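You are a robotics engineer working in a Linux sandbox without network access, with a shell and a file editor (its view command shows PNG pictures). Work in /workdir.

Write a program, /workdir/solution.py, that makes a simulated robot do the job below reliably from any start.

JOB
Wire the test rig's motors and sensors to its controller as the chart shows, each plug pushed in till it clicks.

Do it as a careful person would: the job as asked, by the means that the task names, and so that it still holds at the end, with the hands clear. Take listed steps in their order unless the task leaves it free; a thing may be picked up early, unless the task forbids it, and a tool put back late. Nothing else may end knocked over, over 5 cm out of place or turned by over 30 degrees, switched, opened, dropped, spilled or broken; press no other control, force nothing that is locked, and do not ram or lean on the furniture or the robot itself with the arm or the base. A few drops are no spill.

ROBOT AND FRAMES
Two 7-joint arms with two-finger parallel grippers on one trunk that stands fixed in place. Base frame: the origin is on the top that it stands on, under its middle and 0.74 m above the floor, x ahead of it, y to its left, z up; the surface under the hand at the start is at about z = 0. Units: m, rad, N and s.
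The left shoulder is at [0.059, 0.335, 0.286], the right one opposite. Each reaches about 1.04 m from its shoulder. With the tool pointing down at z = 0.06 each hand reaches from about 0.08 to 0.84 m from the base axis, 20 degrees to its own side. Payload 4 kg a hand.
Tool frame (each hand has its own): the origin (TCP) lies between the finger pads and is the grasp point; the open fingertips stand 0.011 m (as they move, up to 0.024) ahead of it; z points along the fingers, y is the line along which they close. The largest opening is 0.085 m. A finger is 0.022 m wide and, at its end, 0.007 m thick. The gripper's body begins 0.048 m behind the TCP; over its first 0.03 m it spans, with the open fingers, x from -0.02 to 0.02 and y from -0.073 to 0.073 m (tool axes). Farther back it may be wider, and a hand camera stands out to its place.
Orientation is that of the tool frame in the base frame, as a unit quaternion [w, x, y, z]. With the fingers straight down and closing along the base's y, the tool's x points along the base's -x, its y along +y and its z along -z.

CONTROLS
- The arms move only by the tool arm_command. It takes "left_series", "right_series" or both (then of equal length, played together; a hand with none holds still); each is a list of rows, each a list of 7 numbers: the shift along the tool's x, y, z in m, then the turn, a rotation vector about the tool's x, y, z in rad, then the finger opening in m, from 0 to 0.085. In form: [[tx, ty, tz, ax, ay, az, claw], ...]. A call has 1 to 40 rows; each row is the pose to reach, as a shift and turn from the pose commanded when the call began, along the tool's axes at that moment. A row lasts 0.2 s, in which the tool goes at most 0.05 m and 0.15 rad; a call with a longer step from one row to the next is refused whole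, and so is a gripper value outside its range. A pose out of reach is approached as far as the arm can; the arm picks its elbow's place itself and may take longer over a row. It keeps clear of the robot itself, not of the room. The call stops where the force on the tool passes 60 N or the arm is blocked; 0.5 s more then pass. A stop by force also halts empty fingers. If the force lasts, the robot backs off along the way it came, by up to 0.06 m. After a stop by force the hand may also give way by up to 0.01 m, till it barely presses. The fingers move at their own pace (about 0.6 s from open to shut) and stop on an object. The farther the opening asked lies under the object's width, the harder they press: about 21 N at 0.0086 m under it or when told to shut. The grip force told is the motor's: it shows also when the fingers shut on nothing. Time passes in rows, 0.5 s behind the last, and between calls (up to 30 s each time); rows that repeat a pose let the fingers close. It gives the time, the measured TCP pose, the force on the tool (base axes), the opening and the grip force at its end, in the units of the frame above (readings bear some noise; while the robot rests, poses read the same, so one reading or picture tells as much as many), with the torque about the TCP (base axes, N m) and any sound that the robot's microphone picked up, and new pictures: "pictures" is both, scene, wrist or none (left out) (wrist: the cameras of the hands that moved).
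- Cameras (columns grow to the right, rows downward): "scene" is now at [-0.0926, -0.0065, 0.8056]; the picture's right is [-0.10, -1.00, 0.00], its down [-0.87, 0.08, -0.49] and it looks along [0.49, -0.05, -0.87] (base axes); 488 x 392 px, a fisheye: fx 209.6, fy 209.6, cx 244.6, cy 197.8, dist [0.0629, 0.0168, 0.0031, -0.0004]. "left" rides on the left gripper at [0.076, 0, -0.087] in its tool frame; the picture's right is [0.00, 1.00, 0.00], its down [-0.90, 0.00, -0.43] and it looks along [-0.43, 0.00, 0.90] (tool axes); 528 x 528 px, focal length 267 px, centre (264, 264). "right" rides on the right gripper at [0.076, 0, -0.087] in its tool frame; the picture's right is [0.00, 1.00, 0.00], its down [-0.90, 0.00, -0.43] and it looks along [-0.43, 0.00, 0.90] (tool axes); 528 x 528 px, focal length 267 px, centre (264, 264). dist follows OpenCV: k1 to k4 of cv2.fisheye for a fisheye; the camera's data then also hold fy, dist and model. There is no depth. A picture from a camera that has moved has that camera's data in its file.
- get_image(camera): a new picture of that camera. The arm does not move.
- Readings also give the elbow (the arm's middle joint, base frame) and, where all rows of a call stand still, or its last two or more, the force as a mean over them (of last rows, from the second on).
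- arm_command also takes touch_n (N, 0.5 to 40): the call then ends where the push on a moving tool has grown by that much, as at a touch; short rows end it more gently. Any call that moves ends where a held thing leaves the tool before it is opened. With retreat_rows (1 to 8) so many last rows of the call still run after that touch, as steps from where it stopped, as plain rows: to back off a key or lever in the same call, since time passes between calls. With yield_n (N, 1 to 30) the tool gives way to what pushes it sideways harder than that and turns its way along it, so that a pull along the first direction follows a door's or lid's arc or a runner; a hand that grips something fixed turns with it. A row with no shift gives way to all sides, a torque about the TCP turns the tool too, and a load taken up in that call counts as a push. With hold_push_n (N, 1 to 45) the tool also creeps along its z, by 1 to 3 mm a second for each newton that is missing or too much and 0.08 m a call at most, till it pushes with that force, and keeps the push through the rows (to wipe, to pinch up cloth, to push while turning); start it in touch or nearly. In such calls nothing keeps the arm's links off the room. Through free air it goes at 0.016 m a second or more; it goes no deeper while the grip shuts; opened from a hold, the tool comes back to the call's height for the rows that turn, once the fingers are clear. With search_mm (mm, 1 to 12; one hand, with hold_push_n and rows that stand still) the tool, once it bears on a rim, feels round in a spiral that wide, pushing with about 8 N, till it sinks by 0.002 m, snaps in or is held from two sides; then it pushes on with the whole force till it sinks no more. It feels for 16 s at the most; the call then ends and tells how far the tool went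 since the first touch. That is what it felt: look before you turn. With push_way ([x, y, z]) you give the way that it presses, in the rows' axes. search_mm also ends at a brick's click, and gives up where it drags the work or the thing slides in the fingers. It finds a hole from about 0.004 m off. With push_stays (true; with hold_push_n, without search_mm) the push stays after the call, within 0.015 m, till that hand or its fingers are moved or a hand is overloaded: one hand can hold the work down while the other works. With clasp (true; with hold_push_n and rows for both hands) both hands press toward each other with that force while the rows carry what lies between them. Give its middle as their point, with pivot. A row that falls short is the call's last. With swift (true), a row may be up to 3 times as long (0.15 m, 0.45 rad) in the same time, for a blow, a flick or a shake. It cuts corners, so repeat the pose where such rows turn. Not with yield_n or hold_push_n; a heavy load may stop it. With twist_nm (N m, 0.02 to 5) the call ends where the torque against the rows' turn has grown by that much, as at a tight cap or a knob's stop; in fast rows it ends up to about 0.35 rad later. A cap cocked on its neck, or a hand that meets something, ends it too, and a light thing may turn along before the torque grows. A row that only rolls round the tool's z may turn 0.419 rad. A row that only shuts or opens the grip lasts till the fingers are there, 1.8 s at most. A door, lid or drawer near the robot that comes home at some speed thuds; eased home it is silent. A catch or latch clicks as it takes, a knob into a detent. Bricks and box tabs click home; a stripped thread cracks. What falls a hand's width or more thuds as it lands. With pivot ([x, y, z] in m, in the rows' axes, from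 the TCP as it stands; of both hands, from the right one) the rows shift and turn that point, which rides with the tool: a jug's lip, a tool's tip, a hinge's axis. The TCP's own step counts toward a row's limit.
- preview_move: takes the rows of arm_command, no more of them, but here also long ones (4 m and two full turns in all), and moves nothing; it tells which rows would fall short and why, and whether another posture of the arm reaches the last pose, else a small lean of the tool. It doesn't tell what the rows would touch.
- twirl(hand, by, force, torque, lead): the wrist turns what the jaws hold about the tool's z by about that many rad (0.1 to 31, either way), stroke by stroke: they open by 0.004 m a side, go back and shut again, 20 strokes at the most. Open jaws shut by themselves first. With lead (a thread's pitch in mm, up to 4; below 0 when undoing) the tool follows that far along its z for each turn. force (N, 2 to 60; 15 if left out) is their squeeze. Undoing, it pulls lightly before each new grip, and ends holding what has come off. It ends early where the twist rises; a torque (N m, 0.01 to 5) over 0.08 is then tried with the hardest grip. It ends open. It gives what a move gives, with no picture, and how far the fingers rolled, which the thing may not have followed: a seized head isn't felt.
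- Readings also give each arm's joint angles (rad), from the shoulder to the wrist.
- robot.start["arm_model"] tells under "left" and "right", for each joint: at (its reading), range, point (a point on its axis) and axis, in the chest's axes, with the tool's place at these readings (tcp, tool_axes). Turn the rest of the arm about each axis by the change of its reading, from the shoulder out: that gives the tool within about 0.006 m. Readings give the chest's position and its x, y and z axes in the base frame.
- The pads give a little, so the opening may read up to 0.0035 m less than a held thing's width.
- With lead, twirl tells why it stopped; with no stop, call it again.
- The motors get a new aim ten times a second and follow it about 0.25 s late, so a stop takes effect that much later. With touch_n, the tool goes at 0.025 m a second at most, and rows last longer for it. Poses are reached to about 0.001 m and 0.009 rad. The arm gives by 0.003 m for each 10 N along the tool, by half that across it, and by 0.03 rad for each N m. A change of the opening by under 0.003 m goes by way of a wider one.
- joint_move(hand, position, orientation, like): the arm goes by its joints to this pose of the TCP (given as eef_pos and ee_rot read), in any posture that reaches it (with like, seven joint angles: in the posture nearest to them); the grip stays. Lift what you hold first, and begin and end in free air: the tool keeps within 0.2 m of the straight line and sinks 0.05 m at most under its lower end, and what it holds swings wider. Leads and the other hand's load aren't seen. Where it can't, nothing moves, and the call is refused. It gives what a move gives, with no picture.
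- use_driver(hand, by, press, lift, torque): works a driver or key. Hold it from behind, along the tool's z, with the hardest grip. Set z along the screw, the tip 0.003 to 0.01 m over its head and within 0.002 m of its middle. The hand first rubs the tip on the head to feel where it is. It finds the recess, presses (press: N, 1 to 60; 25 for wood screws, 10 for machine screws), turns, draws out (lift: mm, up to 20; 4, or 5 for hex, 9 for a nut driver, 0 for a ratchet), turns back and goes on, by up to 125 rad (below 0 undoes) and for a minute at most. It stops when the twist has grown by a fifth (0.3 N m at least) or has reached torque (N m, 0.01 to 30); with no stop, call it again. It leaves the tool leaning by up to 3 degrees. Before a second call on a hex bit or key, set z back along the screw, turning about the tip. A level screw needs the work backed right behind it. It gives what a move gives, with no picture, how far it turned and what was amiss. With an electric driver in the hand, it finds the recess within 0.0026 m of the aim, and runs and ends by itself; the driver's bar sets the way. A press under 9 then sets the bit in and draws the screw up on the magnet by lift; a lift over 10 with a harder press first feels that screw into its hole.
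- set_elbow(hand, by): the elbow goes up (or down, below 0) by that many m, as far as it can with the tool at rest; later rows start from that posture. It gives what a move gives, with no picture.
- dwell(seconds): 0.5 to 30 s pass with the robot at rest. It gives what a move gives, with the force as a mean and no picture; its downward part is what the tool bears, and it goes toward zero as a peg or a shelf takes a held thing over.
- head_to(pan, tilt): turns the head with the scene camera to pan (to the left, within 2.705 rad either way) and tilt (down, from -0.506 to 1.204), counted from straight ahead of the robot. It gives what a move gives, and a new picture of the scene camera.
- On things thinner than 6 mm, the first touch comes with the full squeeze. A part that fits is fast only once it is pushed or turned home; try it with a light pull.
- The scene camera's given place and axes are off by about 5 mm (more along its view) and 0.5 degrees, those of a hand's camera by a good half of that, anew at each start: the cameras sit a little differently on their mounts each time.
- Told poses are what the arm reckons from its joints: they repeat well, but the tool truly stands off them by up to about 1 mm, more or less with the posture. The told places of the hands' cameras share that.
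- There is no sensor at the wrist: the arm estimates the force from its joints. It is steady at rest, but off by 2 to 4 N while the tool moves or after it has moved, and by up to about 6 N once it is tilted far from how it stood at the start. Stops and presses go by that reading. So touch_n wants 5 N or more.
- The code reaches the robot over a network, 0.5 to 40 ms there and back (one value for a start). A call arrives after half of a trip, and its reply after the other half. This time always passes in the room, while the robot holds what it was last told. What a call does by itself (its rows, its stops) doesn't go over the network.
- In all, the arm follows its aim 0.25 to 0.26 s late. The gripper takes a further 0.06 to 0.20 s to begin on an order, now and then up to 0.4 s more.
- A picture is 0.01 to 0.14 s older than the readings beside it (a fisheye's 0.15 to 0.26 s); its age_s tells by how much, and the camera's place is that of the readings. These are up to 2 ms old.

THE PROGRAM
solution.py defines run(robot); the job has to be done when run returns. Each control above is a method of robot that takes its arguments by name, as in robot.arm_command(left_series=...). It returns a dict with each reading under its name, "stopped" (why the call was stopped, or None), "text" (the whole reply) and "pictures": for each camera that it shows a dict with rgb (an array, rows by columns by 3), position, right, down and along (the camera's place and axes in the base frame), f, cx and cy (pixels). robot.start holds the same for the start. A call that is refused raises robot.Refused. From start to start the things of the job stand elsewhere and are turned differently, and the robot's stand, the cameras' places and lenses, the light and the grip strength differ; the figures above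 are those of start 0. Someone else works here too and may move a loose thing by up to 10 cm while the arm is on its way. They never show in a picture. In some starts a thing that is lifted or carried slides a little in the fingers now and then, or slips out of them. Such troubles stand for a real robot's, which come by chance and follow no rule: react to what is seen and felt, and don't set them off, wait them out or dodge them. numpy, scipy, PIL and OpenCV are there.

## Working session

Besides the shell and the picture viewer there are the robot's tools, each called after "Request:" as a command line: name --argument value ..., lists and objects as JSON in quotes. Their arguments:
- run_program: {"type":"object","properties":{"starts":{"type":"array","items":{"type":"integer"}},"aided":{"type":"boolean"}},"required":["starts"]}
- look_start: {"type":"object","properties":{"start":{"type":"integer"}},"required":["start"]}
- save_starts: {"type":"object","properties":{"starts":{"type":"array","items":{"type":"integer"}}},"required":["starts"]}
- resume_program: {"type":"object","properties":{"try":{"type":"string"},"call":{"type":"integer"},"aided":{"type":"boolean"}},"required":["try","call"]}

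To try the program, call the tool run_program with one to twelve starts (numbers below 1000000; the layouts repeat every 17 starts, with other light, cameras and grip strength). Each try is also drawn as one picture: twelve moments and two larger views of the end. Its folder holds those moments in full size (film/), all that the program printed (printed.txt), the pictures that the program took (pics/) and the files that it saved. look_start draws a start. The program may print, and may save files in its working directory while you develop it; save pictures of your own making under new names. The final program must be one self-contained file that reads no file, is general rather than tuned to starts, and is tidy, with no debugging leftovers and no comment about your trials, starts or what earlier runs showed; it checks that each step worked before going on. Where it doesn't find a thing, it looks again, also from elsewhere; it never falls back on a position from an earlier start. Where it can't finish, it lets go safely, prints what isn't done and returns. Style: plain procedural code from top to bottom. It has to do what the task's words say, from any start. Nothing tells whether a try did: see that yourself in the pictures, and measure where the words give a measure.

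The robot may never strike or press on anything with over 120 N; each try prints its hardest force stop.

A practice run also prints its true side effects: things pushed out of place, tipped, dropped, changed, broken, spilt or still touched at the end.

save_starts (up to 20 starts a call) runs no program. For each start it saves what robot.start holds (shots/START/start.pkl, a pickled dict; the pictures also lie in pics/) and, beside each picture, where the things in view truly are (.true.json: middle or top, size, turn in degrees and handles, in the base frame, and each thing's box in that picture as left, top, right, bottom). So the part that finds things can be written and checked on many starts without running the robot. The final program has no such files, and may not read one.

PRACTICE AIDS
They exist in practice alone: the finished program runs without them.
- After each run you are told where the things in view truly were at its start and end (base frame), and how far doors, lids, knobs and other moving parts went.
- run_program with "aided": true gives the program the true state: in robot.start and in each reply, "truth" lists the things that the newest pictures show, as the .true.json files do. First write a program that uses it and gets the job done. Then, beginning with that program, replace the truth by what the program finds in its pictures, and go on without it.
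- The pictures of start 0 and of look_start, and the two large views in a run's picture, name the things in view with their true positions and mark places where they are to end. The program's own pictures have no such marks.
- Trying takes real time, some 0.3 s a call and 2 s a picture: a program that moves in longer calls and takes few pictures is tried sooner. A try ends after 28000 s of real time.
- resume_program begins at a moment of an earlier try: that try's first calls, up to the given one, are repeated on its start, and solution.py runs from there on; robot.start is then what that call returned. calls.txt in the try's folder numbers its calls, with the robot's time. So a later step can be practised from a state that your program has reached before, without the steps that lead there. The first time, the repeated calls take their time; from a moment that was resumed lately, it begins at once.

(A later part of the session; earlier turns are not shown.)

```bash
cd /workdir && cat src/f_skills.py
```

```text
# ---------------------------------------------------------------- handling

def park_pose(hand):
    return np.array([0.55, 0.24 * SIDE[hand], 0.58]), tool(0.0, 0.7)


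def rise(hand, z):
    position, axes = pose(hand)
    return [(position + (z - position[2]) * UP, axes)] if position[2] < z else []


def parked(hand):
    """Whether an arm waits in its working posture: elbow ahead of the shoulder, wrist turned over."""
    joints = state["last"][hand + "_joint angles"]
    return (np.linalg.norm(pose(hand)[0] - park_pose(hand)[0]) < 0.02
            and joints[1] > -0.2 and joints[2] < 0.4 and joints[5] < 0)


def take_posture(hand):
    """Swing an arm into the posture in which its hand can turn to either end of a lead, and park it."""
    for elbow in (-0.8, -0.4, -1.2):
        for x, y, z in ((0.45, 0.22, 0.42), (0.38, 0.12, 0.45), (0.50, 0.30, 0.50), (0.42, 0.30, 0.38), (0.52, 0.16, 0.46)):
            try:
                swing(hand, [x, y * SIDE[hand], z], tool(), [0.0, 0.3, elbow, 1.3, -2.9, -1.6, -0.5])
            except state["robot"].Refused:
                continue
            move(hand, [park_pose(hand)], rest=1)
            if parked(hand):
                return
    move(hand, [park_pose(hand)], rest=1)


def park(hand):
    """Take a hand out of the way. Tell whether it got there."""
    if np.linalg.norm(pose(hand)[0] - park_pose(hand)[0]) > 0.02:
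        move(hand, rise(hand, FREE_Z) + [(np.array([0.36, 0.05 * SIDE[hand], 0.36]), tool(0.0, 0.2)), park_pose(hand)])
        if not parked(hand) and pose(hand)[0][2] > 0.15:
            log("POSTURE", hand, np.array(state["last"][hand + "_joint angles"]))
            take_posture(hand)
    return np.linalg.norm(pose(hand)[0] - park_pose(hand)[0]) < 0.1


def bring(hand, position, axes, grip=None):
    """Take an empty hand to a pose by way of the free air over the table, the other hand out of the way."""
    if not park(OTHER[hand]):
        return False
    path = rise(hand, FREE_Z) if np.linalg.norm((pose(hand)[0] - position)[:2]) > 0.04 else []
    if path and grip == OPEN:
        move(hand, path)
        path = []
    if position[2] < FREE_Z and (path or pose(hand)[0][2] > FREE_Z - 0.005):
        path.append((position + (FREE_Z - position[2]) * UP, axes))
    return move(hand, path + [(position, axes)], grip=grip, rest=1)


def would_reach(hand, poses):
    start = pose(hand)
    try:
        reply = state["robot"].preview_move(**{hand + "_series": [row(hand, start, *each) for each in poses]})
    except state["robot"].Refused:
        return False
    return "fall short" not in reply["text"]


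def hover_pose(thing, pitch, roll):
    position, axes = grasp_pose(thing, pitch, roll)
    return position + 0.065 * UP + (0.008 - GRIPS[grip_of(thing)]["ahead"]) * heading(yaw_of(axes)), axes


def choose_plan(scene, tasks):
    """The cheapest plan that the arm can carry out, as it stands or from its working posture; or None."""
    plans = [plan for task in tasks for plan in options(scene, task)]
    for _ in range(100):
        plan = min(plans, key=lambda each: each["cost"], default=None)
        if plan is None or plan["cost"] == np.inf:
            break
        hand, held, pitch, roll = plan["hand"], plan["held"], plan["pitch"], plan["roll"]
        if plan["action"] == "insert":
            ends = [carrying_pose(seat(plan["socket"], short), pitch) for short in (STAND_OFF, -0.004)]
        elif "spot" in plan:
            ends = [laying_pose(plan, plan["spot"])]
        else:
            cost, plan["spot"] = clear_spot(scene, plan)
            plan["cost"] += 0.4 * cost
            continue
        position, axes = hover_pose(held, pitch, roll)
        poses = [(position + 0.08 * UP, axes), (position, axes), grasp_pose(held, pitch, roll), (position, axes),
                 (ends[0][0] + 0.04 * UP, ends[0][1])] + ends
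        park(OTHER[hand])
        if would_reach(hand, poses) or not parked(hand) and park(hand) and would_reach(hand, poses):
            return plan
        log("no reach", plan["action"], hand, held, pitch, roll, state["robot"].last_text)
        plan["cost"] = np.inf
    return None


def look_closely(hand, thing, pitch, roll):
    """Hover over a plug or a spot of cable and find it anew; None if it has gone or is hemmed in."""
    if not bring(hand, *hover_pose(thing, pitch, roll), GRIPS[grip_of(thing)]["opening"]):
        return None
    patch = table_map(look(hand), beside(thing, -0.03), (0.09, 0.09), 0.0008, BODY[2] / 2, thing["yaw"])
    plugs = find_plugs(patch)
    if grip_of(thing) == "cable":
        along, across = np.linspace(-0.012, 0.012, 9), np.linspace(-0.0012, 0.0012, 3)
        trials = [dict(thing, at=beside(thing, 0.0, left), yaw=thing["yaw"] + turn)
                  for left in np.arange(-0.006, 0.0061, 0.0005) for turn in np.arange(-0.3, 0.31, 0.06)]
        darkness = [read_map(patch, 1 - patch["light"], beside(trial, *np.meshgrid(along, across))).mean() for trial in trials]
        found = trials[int(np.argmax(darkness))] if max(darkness) > 0.35 else None
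    else:
        found = min((dict(thing, **plug) for plug in plugs if np.linalg.norm(plug["at"] - thing["at"]) < 0.014
                     and abs(wrap(plug["yaw"] - thing["yaw"])) < 0.35),
                    key=lambda plug: np.linalg.norm(plug["at"] - thing["at"]), default=None)
        if found is None and grip_of(thing) == "boot" and state["stuck"] >= 4:
            found = fit_plug(patch, paleness(patch), thing)
    log("close look", found, None if found is None else crowding(patch, plugs, found))
    if found is None or (crowding(patch, plugs, found) >= 1 and state["stuck"] < 4):
        return None
    return found


def lift_clear(hand):
    """Raise an empty hand into free air. Where a cable has caught on a finger, give it slack so that it drops off."""
    for _ in range(3):
        before = force(hand)
        if move(hand, rise(hand, FREE_Z), step=0.02, touch_n=8):
            return
        position, axes = pose(hand)
        pull = (force(hand) - before) * [1, 1, 0]
        log("HOOKED", position, pull, state["last"]["stopped"])
        move(hand, [(position + 0.04 * pull / max(np.linalg.norm(pull), 4.0), axes)], step=0.01, touch_n=10)


def let_go(hand, opening):
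    """Open the fingers and lift them clear, so wide that no plug hangs on. A hand that doesn't open is used no more."""
    set_grip(hand, opening)
    position, axes = pose(hand)
    move(hand, [(position + 0.02 * UP, axes)], step=0.01)
    set_grip(hand, max(opening, 0.034))
    lift_clear(hand)
    if gap(hand) < state["grip"][hand] - 0.012 and hand in state["hands"]:
        log("JAMMED", hand)
        state["hands"].remove(hand)


def close_on(hand, position, axes):
    """Come down on a grasp pose and shut the fingers. Tell whether the hand got there."""
    move(hand, [(position + 0.05 * UP, axes), (position + 0.018 * UP, axes)], step=0.015)
    settle(hand, position + 0.018 * UP, axes, 0.0008)
    if not move(hand, [(position, axes)], step=0.005, touch_n=9) and pose(hand)[0][2] > position[2] + 0.002:
        move(hand, rise(hand, 0.12), step=0.02)
        return False
    set_grip(hand, 0.0)
    return True


def resting_height(droop):
    """Height of a plug's middle when it lies on the table with its nose down by this angle."""
    return np.maximum(BODY[2] / 2 * np.cos(droop) + BODY[0] / 2 * abs(np.sin(droop)),
                      NOSE_HEIGHT / 2 * np.cos(droop) + (BODY[0] / 2 + NOSE) * np.sin(droop))


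def edge_score(view, middle, nose, top):
    """How well the edges of a plug between the fingers match the picture, for each of some trial holds."""
    image, score = np.log(view["rgb"] + 10), 0.0
    front, high = BODY[0] / 2 - 0.0003, BODY[2] / 2 - 0.0003
    for ahead, up, inner, outer in ((BODY[0] / 2 + NOSE, NOSE_HEIGHT / 2, 0.0005, 0.004), (front, high, 0.0005, 0.005),
                                    (-front, high, 0.0005, 0.005), (-front, -high, 0.005, 0.006),
                                    (-BODY[0] / 2, BOOT_RADIUS, 0.0, 0.001)):
        across = np.outer([-1, 1], np.linspace(inner, outer, 5)).reshape(-1, 1) * np.cross(top, nose)[:, None]
        points = view["tcp"] + ((middle + ahead * nose + up * top)[:, None] + across) @ view["tool"].T
        columns, rows = np.moveaxis(project(view, points).astype(np.float32), -1, 0)
        step = (cv2.remap(image, columns, rows + 1.2, cv2.INTER_LINEAR)
                - cv2.remap(image, columns, rows - 1.2, cv2.INTER_LINEAR)).mean(1)
        if up == BOOT_RADIUS:
            weight, edge = 2.0, np.clip(step.mean(1), 0, None)
        else:
            weight, edge = 1.0, np.linalg.norm(step, axis=1) / np.sqrt(3) + 2 * np.ptp(step, axis=1)
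        score = score + weight * edge / (edge + 0.25)
    return score


def fit_hold(view, hold, on_table):
    """Correct how a plug sits in the hand, along it and in its droop, by its edges as seen between the fingers."""
    along, droop = (each.reshape(-1, 1) for each in np.meshgrid(np.arange(-45, 46) * 0.0002, np.arange(-14, 28) * 0.02))
    nose = np.cos(droop) * hold["nose"] - np.sin(droop) * hold["top"]
    top = np.cos(droop) * hold["top"] + np.sin(droop) * hold["nose"]
    raised = (resting_height(droop) - BODY[2] / 2) * on_table
    middle = hold["middle"] + along * hold["nose"] + raised * (hold["top"] - 1.3 * hold["nose"])
    score = edge_score(view, middle, nose, top) - (1.5 if on_table else 3.0) * abs(droop[:, 0]) - 40 * abs(along[:, 0])
    best = score.argmax()
    log("hold fit", along[best, 0] * 1000, droop[best, 0], score[best])
    return {"middle": middle[best], "nose": nose[best], "top": top[best],
            "corrected": abs(along[best, 0]) + 0.02 * abs(droop[best, 0])}


def fit_roll(view, hold):
    """Correct a hold for a plug that sits rolled between the fingertips, as far as the hand can lean at a socket."""
    along, roll = (each.reshape(-1, 1) for each in np.meshgrid(np.arange(-6, 7) * 0.0002, np.arange(-20, 21) * 0.02))
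    side = np.cross(hold["top"], hold["nose"])
    middle = hold["middle"] + along * hold["nose"] - 0.0035 * np.sin(roll) * side
    score = edge_score(view, middle, hold["nose"], np.cos(roll) * hold["top"] + np.sin(roll) * side)
    best = roll[np.argmax(score - 0.3 * abs(roll[:, 0])), 0]
    lean = np.clip(best, -0.16, 0.16)
    log("roll", best)
    return dict(hold, middle=hold["middle"] - 0.0035 * np.sin(best) * side, top=np.cos(lean) * hold["top"] + np.sin(lean) * side)


def hold_of(hand, plug, on_table=True):
    """How a plug that has just been gripped sits in the hand, in the tool's axes."""
    position, axes = pose(hand)
    nose, top = axes.T @ heading(plug["yaw"]) * [1, 0, 1], axes.T @ UP * [1, 0, 1]
    nose, top = nose / np.linalg.norm(nose), top / np.linalg.norm(top)
    middle = axes.T @ (plug["at"] - position) * [1, 0, 1]
    height = plug["at"][2] + 0.002 * abs(axes[2, 1])
    middle = middle + top * (height - (position + axes @ middle)[2]) / (axes @ top)[2]
    return fit_hold(look(hand), {"middle": middle, "nose": nose, "top": top}, on_table)


def holding_pose(hold, plug):
    """The hand's pose that brings the held plug to this place."""
    in_hand = np.array([hold["nose"], np.cross(hold["top"], hold["nose"]), hold["top"]])
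    axes = Rotation.from_euler("Z", plug["yaw"]).as_matrix() @ in_hand
    return plug["at"] - axes @ hold["middle"], axes


def lift_path(hand, thing, z):
    """Up from the table and back along the cable; from beside the rig, first out in front of it."""
    position, axes = pose(hand)
    ahead = rig_coordinates(thing["at"])[0]
    out = max(0.0, ahead + 0.075) * -heading(state["rig"]["yaw"])
    back = -heading(thing["yaw"]) * (0.015 if grip_of(thing) == "body" else 0.03)
    path = [(position + 0.012 * UP if grip_of(thing) == "body" else position + 0.004 * UP + back, axes)]
    if ahead > -0.025:
        path.append((position + 0.018 * UP + out, axes))
    return path + [(position + out + back + (z - thing["at"][2]) * UP, axes)]


def carry(hand, path):
    """Carry a lead along a path. If it snags, give it slack again. Tell whether it arrived, still held."""
    start, width = pose(hand)[0], gap(hand)
    if move(hand, path, step=0.012, touch_n=10) and gap(hand) > 0.6 * width:
        return True
    position, axes = pose(hand)
    back = (start - position) * [1, 1, 0]
    log("carry stopped", position, gap(hand), np.array(state["last"][hand + "_ft_force"]))
    move(hand, [(position + back * min(1.0, 0.03 / (np.linalg.norm(back) + 1e-6)), axes)], step=0.01, touch_n=10)
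    return False


def put_down(hand, position, axes, opening):
    """Lower what the hand holds to a pose on the table, and let go."""
    move(hand, [(position + 0.02 * UP, axes), (position + 0.0015 * UP, axes)], step=0.005, touch_n=9)
    let_go(hand, opening)


def put_back(hand, taken):
    """Return a held plug to where it was taken, or as far toward there as its lead allows."""
    position, axes = pose(hand)
    outward = -heading(state["rig"]["yaw"])
    if gap(hand) > 0.0015:
        away = position + np.clip(rig_coordinates(position)[0] + 0.065, 0.0, 0.05) * outward
        above = taken[0] + np.clip(rig_coordinates(taken[0])[0] + 0.075, 0.0, 0.05) * outward + 0.05 * UP
        if position[2] > taken[0][2] + 0.02:
            move(hand, [(away, axes)], step=0.005, touch_n=14)
            carry(hand, rise(hand, CARRY_Z + 0.02) + [(above, taken[1])])
        position, axes = pose(hand)
        put_down(hand, position * [1, 1, 0] + taken[0][2] * UP, axes, GRIPS["body"]["opening"])
    else:
        let_go(hand, GRIPS["body"]["opening"])


def holds_plug(hand):
    return gap(hand) > GRIPS["body"]["holds"][0]


def on_its_side(hand):
    return gap(hand) < (BODY[1] + BODY[2]) / 2


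def tip_over(hand, position, axes):
    """Lower a plug that leans past its balance, and draw the fingers out from under its boot."""
    move(hand, [(position + 0.012 * UP, axes), (position, axes)], step=0.004, touch_n=9)
    set_grip(hand, gap(hand) + 0.004)
    move(hand, [(pose(hand)[0] - 0.022 * axes[:, 2] * [1, 1, 0.2], axes)], step=0.006)
    let_go(hand, state["grip"][hand])


def shift(plan):
    """Lay the held plug on a clear spot; if its lead snags on the way, lay it down there."""
    hand, held = plan["hand"], plan["held"]
    position, axes = laying_pose(plan, plan["spot"])
    z, table_z = 0.02 if grip_of(held) == "cable" else 0.03, pose(hand)[0][2]
    arrived = carry(hand, lift_path(hand, held, z) + [(position + z * UP, axes)])
    if arrived:
        plan["plug"].update(plan["spot"])
    else:
        position = pose(hand)[0] * [1, 1, 0] + table_z * UP
        axes = tool(yaw_of(pose(hand)[1]), plan["pitch"], plan["roll"])
    if arrived and "tipping" in plan:
        tip_over(hand, position, axes)
    else:
        put_down(hand, position, axes, GRIPS[grip_of(held)]["opening"])
    return arrived


def socket_ahead(view, socket):
    """The middle of the socket that shows between the fingers, or None."""
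< truncated lines 310-393 >
...and touch_face(hand)
    position, axes = pose(hand)
    for back in (0.0, 0.012):
        move(hand, [(position - back * heading(state["rig"]["yaw"]) + 0.5 * back * UP, axes)], step=0.01)
        view = look(hand)
        mouth = socket_ahead(view, socket)
        log("mouth", None if mouth is None else (np.array(rig_coordinates(mouth))[:2] - [0, socket["left"]]) * 1000)
        if mouth is not None:
            break
    if mouth is None or on_its_side(hand):
        return None
    track_rig(socket, mouth)
    now = fit_hold(view, hold, False)
    if now["corrected"] > DOUBTFUL and not by_touch:
        return aim(hand, hold, socket, True)
    hold = now if now["corrected"] > 0.002 else hold
    if gap(hand) > BODY[1] + 0.0004:
        leaning = fit_roll(view, hold)
        hold = leaning if fit_to_insert(hand, leaning, socket) else hold
    return felt_hold(hand, hold, touched) if touched else hold


def insert(plan, hold):
    """Carry the held plug to its socket and push it in till it clicks. If it doesn't, aim anew; last of all, grip it anew."""
    hand, socket, taken = plan["hand"], plan["socket"], pose(plan["hand"])
    position, axes = holding_pose(hold, seat(socket, STAND_OFF))
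    if not (carry(hand, lift_path(hand, plan["held"], CARRY_Z))
            and carry(hand, [(position + (CARRY_Z - SOCKET_Z) * UP, axes), (position, axes)])):
        put_back(hand, taken)
        return False
    log("gap", gap(hand))
    aimed = aim(hand, hold, socket, hold["corrected"] > DOUBTFUL)
    clicked = aimed and push_in(hand, aimed, socket)
    if not clicked and holds_plug(hand):
        log("second push")
        drawn_out = move(hand, [holding_pose(hold, seat(socket, STAND_OFF))], step=0.005, touch_n=14)
        aimed = drawn_out and holds_plug(hand) and aim(hand, hold, socket, True)
        clicked = aimed and push_in(hand, aimed, socket)
    log("END", bool(clicked))
    if holds_plug(hand) and not (clicked or aimed and short_of(hand, aimed, socket) < 0.005):
        put_back(hand, taken)
        return False
    let_go(hand, RELEASE_GAP)
    return clicked or not any(each is socket for each, _ in empty_sockets([socket["left"]])) and press_again(socket)


def righting_plan(scene, plan):
    """For a held plug that lies rolled, a plan that tips it flat or leans the hand to meet it, each way in turn; or None."""
    hand, (position, axes) = plan["hand"], pose(plan["hand"])
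    for way in (state["rolled_way"], -state["rolled_way"]):
        trial = dict(plan, roll=0.33 * way)
        if on_its_side(hand):
            trial.update(action="shift", held=dict(plan["held"], by="boot"), pitch=0.0, tipping=way * TIPPING_ROLL)
            trial["roll"] = -0.22 * way * can_take(hand, trial["held"], 0.0, -0.22 * way)
            trial["spot"] = clear_spot(scene, trial)[1]
            if not (trial["spot"] and would_reach(hand, [(position + 0.04 * UP, axes), laying_pose(trial, trial["spot"])])):
                continue
        if can_take(hand, trial["held"], trial["pitch"], trial["roll"]):
            log("righting", way, on_its_side(hand))
            state["rolled_way"] = -way
            return trial
    return None


def regrip(scene, plan, grips):
    let_go(plan["hand"], GRIPS["body"]["opening"])
    return carry_out(scene, plan, grips - 1)


def carry_out(scene, plan, grips=2):
    """Take the plan's plug and insert or shift it, gripping anew if it sits badly. Give the step that failed, or None."""
    hand, pitch, roll, by = plan["hand"], plan["pitch"], plan["roll"], grip_of(plan["held"])
    held = look_closely(hand, plan["held"], pitch, roll)
    if held is None or not close_on(hand, *grasp_pose(held, pitch, roll)):
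        return by
    log("gap", gap(hand), "tips", (pose(hand)[0] + TIP * pose(hand)[1][:, 2])[2])
    plan = dict(plan, held=held)
    if grips > 1 and by == "body" and holds_plug(hand) and (on_its_side(hand) or gap(hand) > 0.019):
        righting = righting_plan(scene, plan)
        if righting:
            return regrip(scene, righting, grips)
    if not GRIPS[by]["holds"][0] < gap(hand) < GRIPS[by]["holds"][1] + 0.006 * abs(roll):
        let_go(hand, GRIPS[by]["opening"])
        return by
    if plan["action"] == "insert":
        hold = hold_of(hand, held)
        if fit_to_insert(hand, hold, plan["socket"]):
            plan["socket"]["filled"] = insert(plan, hold)
            return None if plan["socket"]["filled"] else "insert"
        droop = np.arctan2(hold["nose"][2], -hold["nose"][0]) - pitch
        log("unfit hold", droop)
        if grips > 1 and droop > 0.05 and can_take(hand, held, pitch - droop, roll):
            return regrip(scene, dict(plan, pitch=pitch - droop), grips)
        plan["spot"] = clear_spot(scene, plan)[1]
        if plan["spot"] is None:
            let_go(hand, GRIPS[by]["opening"])
            return by
    return None if shift(plan) else "shift"


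def press_again(socket):
    """Grip a plug that stands in its socket and press it. Tell whether it clicked; if it never has, lay it down."""
    for hand, pitch in ((hand, pitch) for pitch in PITCHES for hand in state["hands"] if can_insert(hand, socket, pitch)):
        position, axes = carrying_pose(seat(socket, 0.003), pitch)
        if bring(hand, position + 0.06 * UP, axes, RELEASE_GAP) and close_on(hand, position, axes):
            hold = hold_of(hand, seat(socket, 0.003), False)
            loose = short_of(hand, hold, socket) > 0.004
            clicked = gap(hand) > 0.014 and (press(hand, hold, socket, 0.007) or loose and press_home(hand, hold, socket, False))
            if clicked or socket["filled"]:
                let_go(hand, RELEASE_GAP)
            else:
                put_back(hand, grasp_pose(seat(socket, 0.09), pitch))
            return clicked
    return False


# ---------------------------------------------------------------- the job

def ready_hands():
    """Bring both arms into their working posture, and find each camera's mount."""
    for hand in sorted(HANDS, key=lambda each: -SIDE[each] * pose(each)[0][1]):
        move(hand, [(np.array([0.42, 0.24 * SIDE[hand], 0.42]), tool())], grip=OPEN)
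    for hand in HANDS:
        first = look(hand)
        take_posture(hand)
        state["mount"][hand] = find_mount([first, look(hand)])


def view_from(position, axes):
    """A picture from a pose, by the hand that reaches it, the one that is at work if it can."""
    for hand in sorted(state["hands"], key=lambda each: round(pose(each)[0][2], 1) + 0.01 * SIDE[each] * position[1]):
        if within_reach(hand, position, axes) and bring(hand, position, axes, OPEN):
            return [look(hand)]
    return []


def find_rig():
    for x, y, z in ((0.21, 0.02, 0.42), (0.19, 0.1, 0.35), (0.19, -0.1, 0.35), (0.21, 0.15, 0.46), (0.21, -0.15, 0.46),
                    (0.30, 0.0, 0.50)):
        for view in view_from(np.array([x, y, z]), tool()):
            state["rig"] = find_board(view)
            if state["rig"]:
                return True
    return False


def views_of_sockets(lefts):
    return [view for left in lefts for view in view_from(rig_point(-0.05, left, 0.13), tool(state["rig"]["yaw"], 0.35))]


def read_job():
    """Find the rig's sockets and pair them as the chart shows, looking from more places till both agree."""
    charts, views = [], []
    for lefts, ahead, pitch in (((0.18, 0.0, -0.18), 0.12, 0.5), ((0.24, 0.08, -0.08, -0.24), 0.10, 0.65),
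                                ((0.13, -0.13), 0.16, 0.4)):
        if not find_rig():
            continue
        charts += [read_chart(view) for view in view_from(rig_point(ahead, 0, 0.36), tool(state["rig"]["yaw"], pitch))]
        views += views_of_sockets(lefts)
        state["sockets"] = [dict(socket, filled=False, known=[]) for socket in read_sockets(views)]
        state["pairs"] = max((pair_up(state["sockets"], chart) for chart in charts), key=len, default=[])
        if state["pairs"]:
            return True
    return False


def empty_sockets(lefts):
    """Look at the sockets from close by. Give those that are empty, each with where it was seen."""
    found = []
    for view in views_of_sockets(lefts):
        for seen in see_sockets(view):
            ahead, left, _ = rig_coordinates(seen["at"])
            socket = min(state["sockets"], key=lambda each: abs(each["left"] - left))
            if np.hypot(ahead, left - socket["left"]) < 0.012:
                log("empty", socket["left"], socket["filled"], ahead, left - socket["left"])
                found.append((socket, seen["at"]))
    return found


def inspect_sockets():
    """Note which sockets are empty, and correct the rig's place by them. After a pop, find the plug that gave."""
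    popped, state["popped"] = state["popped"], False
    for socket, mouth in empty_sockets((0.18, 0.0, -0.18)):
        popped = popped and not socket["filled"]
        socket["filled"] = False
        track_rig(socket, mouth)
    for socket in state["sockets"]:
        if popped and socket["filled"]:
            popped = not press_again(socket)


def check_rig(view):
    """If the rig stands elsewhere than it was last seen, take its new place. Tell whether it shows."""
    board = find_board(view)
    if board is None:
        return False
    ends = board["middle"] + np.outer([-0.5, 0.5], RIG_LENGTH * leftward(board["yaw"]))
    ahead, left, _ = rig_coordinates(ends)
    log("board", ahead * 1000, left.mean() * 1000)
    if abs(ahead).max() > 0.01 or abs(left.mean()) > 0.01:
        state["rig"] = board
        inspect_sockets()
    return True


def survey_table():
    """Look down on the table, from more places till the rig and all loose plugs show."""
    scenes, rig_shows = [], False
    for ahead, left, z in ((-0.135, 0, 0.35), (-0.12, 0, 0.47), (-0.135, 0.15, 0.37), (-0.135, -0.15, 0.37)):
        position = rig_point(ahead, left, z)
        position[:2] = np.clip(position[:2], [0.19, -0.22], [0.4, 0.22])
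        for view in view_from(position, tool()):
            if not rig_shows and check_rig(view):
                scenes, rig_shows = [], True
            patch = table_map(view, rig_point(-0.14, 0, 0), (0.23, 0.52), 0.0015, BODY[2] / 2)
            seated = [seat(socket)["at"] for socket in state["sockets"] if socket["filled"]]
            plugs = [plug for plug in find_plugs(patch)
                     if all(np.linalg.norm(at_height(view, plug["at"], SOCKET_Z) - at) > 0.014 for at in seated)]
            loose = len(state["sockets"]) - len(seated)
            log("survey", len(plugs), "of", loose)
            scenes.append({"patch": patch, "plugs": plugs[:loose], "missing": len(plugs) < loose})
            if rig_shows and len(plugs) >= loose:
                return scenes[-1]
    return max(scenes, key=lambda scene: len(scene["plugs"]), default=None)


def lift_rig_off(plug):
    """If the rig's end stands on this plug's cable, lift that end and set it down just behind the cable."""
    ahead, left, _ = rig_coordinates(beside(plug, -np.linspace(0.02, 0.15, 27)))
    under = ahead[(abs(left) < RIG_LENGTH / 2) & (ahead > 0.002)]
    side = np.sign(left[0])
    if not len(under) or abs(rig_coordinates(plug["at"])[1]) < RIG_LENGTH / 2:
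        return False
    last, inner = [socket["left"] for socket in sorted(state["sockets"], key=lambda each: -side * each["left"])[:2]]
    back, yaw, opening = min(under[0] + 0.018, 0.08), state["rig"]["yaw"], 0.78 * abs(last - inner)
    position, axes = rig_point(0.035, last, RIG_HEIGHT + 0.002), tool(yaw)
    log("lift rig", back, opening)
    for hand in sorted(state["hands"], key=lambda each: -side * SIDE[each]):
        if within_reach(hand, position, axes) and bring(hand, position + 0.06 * UP, axes, opening):
            if close_on(hand, position, axes) and gap(hand) > 0.6 * opening:
                end = position + back * heading(yaw), tool(yaw - side * back / RIG_LENGTH)
                log("rig gap", gap(hand))
                move(hand, [(position + 0.014 * UP, axes), (end[0] + 0.014 * UP, end[1]), end], step=0.003, rest=1)
            let_go(hand, opening)
            return True
    return False


def prepare():
    """Read the job, and see to it that the rig stands on none of the leads."""
    for _ in range(3):
        if not read_job():
            return False
        scene = survey_table()
        if scene is None or not any(lift_rig_off(plug) for plug in scene["plugs"]):
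            break
    return True


def all_filled():
    return all(socket["filled"] for socket in state["sockets"])


def wire():
    """Insert or shift one plug after another, till all sockets are seen to be filled or nothing helps."""
    for _ in range(90):
        if state["popped"] or all_filled() or state["stuck"] % 6 == 5:
            inspect_sockets()
        if all_filled() or state["stuck"] > 24:
            return
        scene = survey_table()
        plan = scene and choose_plan(scene, list_tasks(scene))
        if plan is None:
            log("NO PLAN")
            state["stuck"] += 3
            continue
        log("PLAN", plan["action"], plan["hand"], plan["held"], "p", plan["pitch"], "r", plan["roll"], "socket", plan["socket"]["left"], "cost", plan["cost"], plan["certain"], plan.get("spot"))
        (plan["anchor"] or plan["socket"])["known"] = plan["known"]
        failed = carry_out(scene, plan)
        state.update(stuck=state["stuck"] + 1, doubts=state["doubts"] + (not plan["certain"]))
        if failed:
            state["failures"].append((plan["held"]["at"], failed))
        elif plan["socket"]["filled"]:
            state.update(stuck=0, doubts=0)
            if plan["anchor"]:
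                plan["anchor"]["known"] = plan["socket"]["known"] = []


def clear_hands():
    """Set down whatever a hand still holds, and park both hands."""
    for hand in HANDS:
        if state["grip"][hand] == 0.0:
            position, axes = pose(hand)
            put_down(hand, position * [1, 1, 0] + (TIP + GRIPS["body"]["z"]) * UP, axes, RELEASE_GAP)
        park(hand)


def report():
    if not state["pairs"]:
        print("Not done: the rig's sockets and the chart could not be read.")
    for number, pair in enumerate(state["pairs"], 1):
        if not all(socket["filled"] for socket in pair):
            print(f"Not done: the lead for row {number} of the chart is not plugged in at both ends.")


def run(robot):
    chest = np.array(robot.start["chest position"], float)
    state.clear()
    state.update(robot=robot, last=robot.start, grip={hand: OPEN for hand in HANDS}, mount={hand: CAMERA for hand in HANDS},
                 shoulder={hand: chest + [0.06, 0.333 * SIDE[hand], 0.0] for hand in HANDS},
                 hands=list(HANDS), sockets=[], pairs=[], failures=[], doubts=0, stuck=0, rolled_way=1, popped=False)
    try:
        ready_hands()
        if prepare():
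            wire()
    except robot.Refused as refusal:
        print("Stopped, as the robot refused a call:", refusal)
    clear_hands()
    report()
```

```bash
cd /workdir && sed -n 305,398p src/f_skills.py; cat src/d_leads.py
```

```text
    return arrived


def socket_ahead(view, socket):
    """The middle of the socket that shows between the fingers, or None."""
    colours, _, points = face_patch(view, socket["left"], 0.024, SOCKET_Z - 0.022, SOCKET_Z + 0.022)
    contrast, solid = socket_response(colours)
    offset = points - rig_point(0, socket["left"], SOCKET_Z)
    near = (abs(offset @ leftward(state["rig"]["yaw"])) < 0.009) & (abs(offset[..., 2]) < 0.009)
    best = np.unravel_index(np.argmax(np.where(near, contrast + solid, -9)), contrast.shape)
    return at_height(view, points[best], SOCKET_Z) if solid[best] > 0.0 else None


def short_of(hand, hold, socket):
    """How far the held plug still has to go to its seat."""
    return (holding_pose(hold, seat(socket))[0] - pose(hand)[0]) @ heading(state["rig"]["yaw"])


def press(hand, hold, socket, beyond):
    """A short press past the seat and back to it, too brief to shove the rig. Tell whether the latch clicked."""
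    position, axes = pose(hand)
    way, short = heading(state["rig"]["yaw"]), short_of(hand, hold, socket)
    steps = (short + beyond, short + beyond, short - 0.002)
    command(hand, [row(hand, (position, axes), position + step * way, axes) for step in steps])
    log("press", beyond, short * 1000, short_of(hand, hold, socket) * 1000, heard("snap"))
    return heard("snap")


def press_home(hand, hold, socket, entered):
    """Press the held plug till it clicks, feeling for the socket's middle where it doesn't slide in freely."""
    for beyond in (0.006, 0.009, 0.012):
        if holds_plug(hand) and not heard("snap") and (not entered or short_of(hand, hold, socket) > NOSE - 0.002):
            command(hand, [row(hand, pose(hand), *pose(hand))] * 3, hold_push_n=8, search_mm=4,
                    push_way=[float(v) for v in hold["nose"]])
            log("search", short_of(hand, hold, socket) * 1000)
        if heard("snap"):
            return True
        if short_of(hand, hold, socket) > NOSE - 0.002 or not holds_plug(hand):
            return False
        if press(hand, hold, socket, beyond):
            return True
        entered = False
    return False


def push_in(hand, hold, socket):
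    """Enter the held plug gently and press it home."""
    before = holding_pose(hold, seat(socket, NOSE + 0.005))
    move(hand, [before], step=0.005)
    settle(hand, *before)
    entered = move(hand, [holding_pose(hold, seat(socket, 0.0065))], step=0.002, touch_n=8)
    log("entry", entered, short_of(hand, hold, socket) * 1000, np.array(state["last"][hand + "_ft_force"]))
    return press_home(hand, hold, socket, entered)


def fit_to_insert(hand, hold, socket):
    """Whether the plug, held like this, can be seated before the fingers meet the rig."""
    position, axes = holding_pose(hold, seat(socket))
    fingers = position + np.array([[-0.011, 0.0, TIP], [-0.011, 0.0, -0.015]]) @ axes.T
    return (not on_its_side(hand) and rig_coordinates(fingers)[0].max() < -0.001
            and would_reach(hand, [holding_pose(hold, seat(socket, short)) for short in (STAND_OFF, -0.004)]))


def touch_face(hand):
    """From before a socket, touch the rig's face above it with the held plug and come back. Give the pose at the touch."""
    position, axes = pose(hand)
    near, far = (position + 0.012 * UP + ahead * heading(state["rig"]["yaw"]) for ahead in (0.01, 0.045))
    move(hand, [(near, axes)], step=0.005)
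    move(hand, [(far, axes)], step=0.001, touch_n=6)
    touched = pose(hand)
    log("touch", bool(state["last"]["stopped"]), np.array(state["last"][hand + "_ft_force"]))
    move(hand, [(near, axes), (position, axes)], step=0.008, rest=1)
    return touched


def felt_hold(hand, hold, touched):
    """A picture tells which way the plug's nose lies, and a touch how far. Give the hold that fits both, or None."""
    tip = hold["middle"] + (BODY[0] / 2 + NOSE) * hold["nose"]
    sight = tip - state["mount"][hand]
    farther = -rig_coordinates(touched[0] + touched[1] @ tip)[0] - TOUCH_SLACK
    log("felt", farther * 1000)
    if not -0.009 < farther < 0.007:
        return None
    return dict(hold, middle=hold["middle"] + sight * farther / (sight @ hold["nose"]) * (abs(farther) > 0.0013))


def aim(hand, hold, socket, by_touch):
    """With the held plug before its socket, find both anew. Give the plug's hold, or None if it can't go in."""
    touched = by_touch and touch_face(hand)
    position, axes = pose(hand)
    for back in (0.0, 0.012):
        move(hand, [(position - back * heading(state["rig"]["yaw"]) + 0.5 * back * UP, axes)], step=0.01)
        view = look(hand)
        mouth = socket_ahead(view, socket)

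# ---------------------------------------------------------------- plugs and cables

def read_map(patch, layer, points, beyond=0.0):
    """Values of a table map's layer where the camera sees these points."""
    offset = at_height(patch["view"], points, patch["points"][0, 0, 2]) - patch["points"][0, 0]
    cells = np.stack([offset @ heading(patch["yaw"]), offset @ leftward(patch["yaw"])]) / patch["cell"]
    image = patch[layer] if isinstance(layer, str) else layer
    return map_coordinates(image.astype(np.float32, copy=False), cells, order=1, cval=beyond)


def beside(plug, ahead, left=0.0, z=None):
    """Points given from a plug's middle, along its nose and to its left."""
    points = plug["at"] + np.multiply.outer(ahead, heading(plug["yaw"])) + np.multiply.outer(left, leftward(plug["yaw"]))
    return points if z is None else points * [1, 1, 0] + np.multiply.outer(z, UP)


def paleness(patch):
    """How much each cell looks like a plug's body, which is lighter and bluer than the table."""
    pale = 0.65 * np.clip(patch["blue"] / 0.12, -0.2, 1) + 0.35 * np.clip((patch["light"] - 1) / 0.2, 0, 1)
    return (pale * (1 - patch["dark"])).astype(np.float32)


def fit_plug(patch, pale, plug):
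    """Sharpen a plug's place and yaw by its body's outline and its black boot."""
    sight = (plug["at"] - patch["view"]["position"]) / (patch["view"]["position"][2] - plug["at"][2])
    slant = sight @ heading(plug["yaw"])
    boot = min(BOOT_RADIUS * slant, BODY[2] / 2 * slant) - BODY[0] / 2
    width = BODY[1] / 2 + BODY[2] / 2 * abs(sight @ leftward(plug["yaw"]))
    rim = max(0.001, patch["cell"])
    marks = []
    for side in (-1, 1):
        for along in np.linspace(-0.007, 0.009, 5):
            marks += [(along, side * (width - rim), 1, 0), (along, side * (width + rim), -1, 0)]
        marks += [(boot + rim, side * 0.001, 0, -2), (boot - rim, side * 0.001, 0, 2), (boot + 0.004, side * 0.003, 1, -1)]
        for along in np.linspace(-0.004, -0.014, 5):
            marks += [(boot + along, side * 0.0008, 0, 0.6), (boot + along, side * 0.0045, 0, -0.3)]
    ahead, left, by_pale, by_dark = np.array(marks).T
    best = np.array([*plug["at"][:2], plug["yaw"]])
    for step, turn, n in ((0.0012, 0.06, 5), (0.0003, 0.015, 3)):
        trials = best + (np.indices([2 * n + 1] * 3).reshape(3, -1).T - n) * [step, step, turn]
        cos, sin = np.cos(trials[:, 2:]), np.sin(trials[:, 2:])
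        points = np.stack([trials[:, :1] + ahead * cos - left * sin, trials[:, 1:2] + ahead * sin + left * cos,
                           np.full((len(trials), len(marks)), plug["at"][2])], -1)
        best = trials[(read_map(patch, pale, points) @ by_pale + read_map(patch, "dark", points) @ by_dark).argmax()]
    return dict(plug, at=np.array([best[0], best[1], plug["at"][2]]), yaw=wrap(best[2]))


def find_plugs(patch):
    """The plugs that lie on a patch of the table: middle of the body, yaw of the nose, and how sure each is."""
    pale, cell = paleness(patch), patch["cell"]
    reach = int(0.026 / cell)
    rows, columns = np.mgrid[-reach:reach + 1, -reach:reach + 1] * cell
    turns = np.arange(0, 2 * np.pi, np.pi / 16)
    scores = []
    for turn in turns:
        ahead, left = rows * np.cos(turn) + columns * np.sin(turn), abs(columns * np.cos(turn) - rows * np.sin(turn))
        body = (abs(ahead) < 0.011) & (left < 0.0065)
        round_it = (left > 0.0105) & (left < 0.0155) & (abs(ahead) < 0.012) | (abs(ahead + 0.02) < 0.003) & (left < 0.009)
        boot = (abs(ahead + 0.02) < 0.005) & (left < 0.002)
        bodily = cv2.filter2D(pale, -1, (body / body.sum() - round_it / round_it.sum()).astype(np.float32))
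        booted = cv2.filter2D(patch["dark"].astype(np.float32), -1, (boot / boot.sum()).astype(np.float32))
        scores.append(np.clip(bodily, 0, 1) * np.sqrt(np.clip(booted, 0, 1)))
    score, turn = np.max(scores, 0) * patch["open"], turns[np.argmax(scores, 0)]
    plugs = []
    for i, j in sorted(np.argwhere((score == maximum_filter(score, 5)) & (score > 0.45)), key=lambda c: -score[tuple(c)]):
        plug = {"at": patch["points"][i, j], "yaw": wrap(turn[i, j] + patch["yaw"]), "sure": float(score[i, j])}
        if all(np.linalg.norm(plug["at"] - beside(known, np.array([0.0, 0.012])), axis=1).min() > 0.0135 for known in plugs):
            plugs.append(fit_plug(patch, pale, plug))
    return plugs


def cable_height(start_z, s):
    """Height of a cable s m on from a boot at start_z."""
    droop = 0.04 + 3.0 * max(start_z - BODY[2] / 2, 0.0)
    return 0.0025 + (start_z - 0.0025) * (1 + np.cos(np.pi * min(s / droop, 1.0))) / 2


def cable_layer(patch, plugs):
    """Where a cable may run: dark lines, beneath the plugs and out of sight."""
    dark = patch["dark"].astype(np.float32)
    wide = cv2.morphologyEx(dark, cv2.MORPH_OPEN, np.ones([int(0.016 / patch["cell"])] * 2, np.uint8))
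    layer = cv2.GaussianBlur(dark - 0.6 * wide, (0, 0), 0.0009 / patch["cell"])
    crest = patch["open"] & (layer > 0.3) & (layer > 0.85 * maximum_filter(layer, 3))
    layer = np.clip(layer / (np.percentile(layer[crest], 15) if crest.any() else 1), 0, 1)
    layer[patch["unseen"]] = 0.55
    for plug in plugs:
        offset = patch["points"] - at_height(patch["view"], beside(plug, 0.005), patch["points"][0, 0, 2])
        under = (abs(offset @ heading(plug["yaw"])) < 0.021) & (abs(offset @ leftward(plug["yaw"])) < 0.011)
        layer[under] = np.maximum(layer[under], 0.6)
    return layer


def way_back(history, index):
    """The points of the way that ends at this index of a search's last step."""
    way = []
    for points, parents in history[::-1]:
        way.append(points[index])
        index = parents[index]
    return np.array(way[::-1])


def trace(patch, layer, start, ends):
    """Follow the cable from a plug's boot. Give the cost and way to each of the ends, and the likeliest way of all."""
    step, boot = 0.005, -BODY[0] / 2 - BOOT
    bends = np.array([-0.36, -0.24, -0.14, -0.065, 0, 0.065, 0.14, 0.24, 0.36])
    at, yaw = np.tile(beside(start, boot), (3, 1)), start["yaw"] + np.pi + np.array([-0.15, 0.0, 0.15])
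    cost, history = np.zeros(3), []
    best = [(NO_WAY, None)] * len(ends)
    for count in range(1, int((CABLE + 0.05) / step)):
        parents = np.repeat(np.arange(len(at)), len(bends))
        bend = np.tile(bends, len(at))
        z = cable_height(start["at"][2], count * step)
        yaw = yaw[parents] + bend
        run = np.sqrt(step ** 2 - (z - at[0, 2]) ** 2)
        at = np.stack([at[parents, 0] + run * np.cos(yaw), at[parents, 1] + run * np.sin(yaw), np.full(len(yaw), z)], 1)
        cost = cost[parents] + 1.2 * (1 - read_map(patch, layer, at)) ** 2 + (bend / 0.55) ** 2
        order = np.argsort(cost)
        order = order[cost[order] < cost[order[0]] + 7]
        cells = np.round(at[order, :2] / 0.0015) @ [1e6, 1e3] + np.round(wrap(yaw[order]) / 0.1)
        keep = order[np.sort(np.unique(cells, return_index=True)[1])[:1500]]
        at, yaw, cost = at[keep], yaw[keep], cost[keep]
        history.append((at, parents[keep]))
        if count * step < CABLE - 0.05:
            continue
        for k, end in enumerate(ends):
            miss = at_height(patch["view"], at, end["at"][2]) - beside(end, boot)
            ahead, left = miss @ heading(end["yaw"]), miss @ leftward(end["yaw"])
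            spread = 0.009 + 0.2 * (start["at"][2] + end["at"][2] - BODY[2])
            total = (cost + (left / 0.004) ** 2 + (ahead / 0.008) ** 2 + (wrap(yaw - end["yaw"]) / 0.5) ** 2
                     + 0.5 * ((count * step - ahead - CABLE) / spread) ** 2)
            if total.min() < best[k][0]:
                best[k] = (total.min(), way_back(history, total.argmin()))
    return best, way_back(history[:int(CABLE / step)], 0)


def matchings(indices):
    """All ways to put these in pairs; with an odd count, one stays single."""
    if len(indices) < 2:
        return [[]]
    ways = matchings(indices[1:]) if len(indices) % 2 else []
    for other in indices[1:]:
        rest = [index for index in indices[1:] if index != other]
        ways += [[(indices[0], other)] + more for more in matchings(rest)]
    return ways
```

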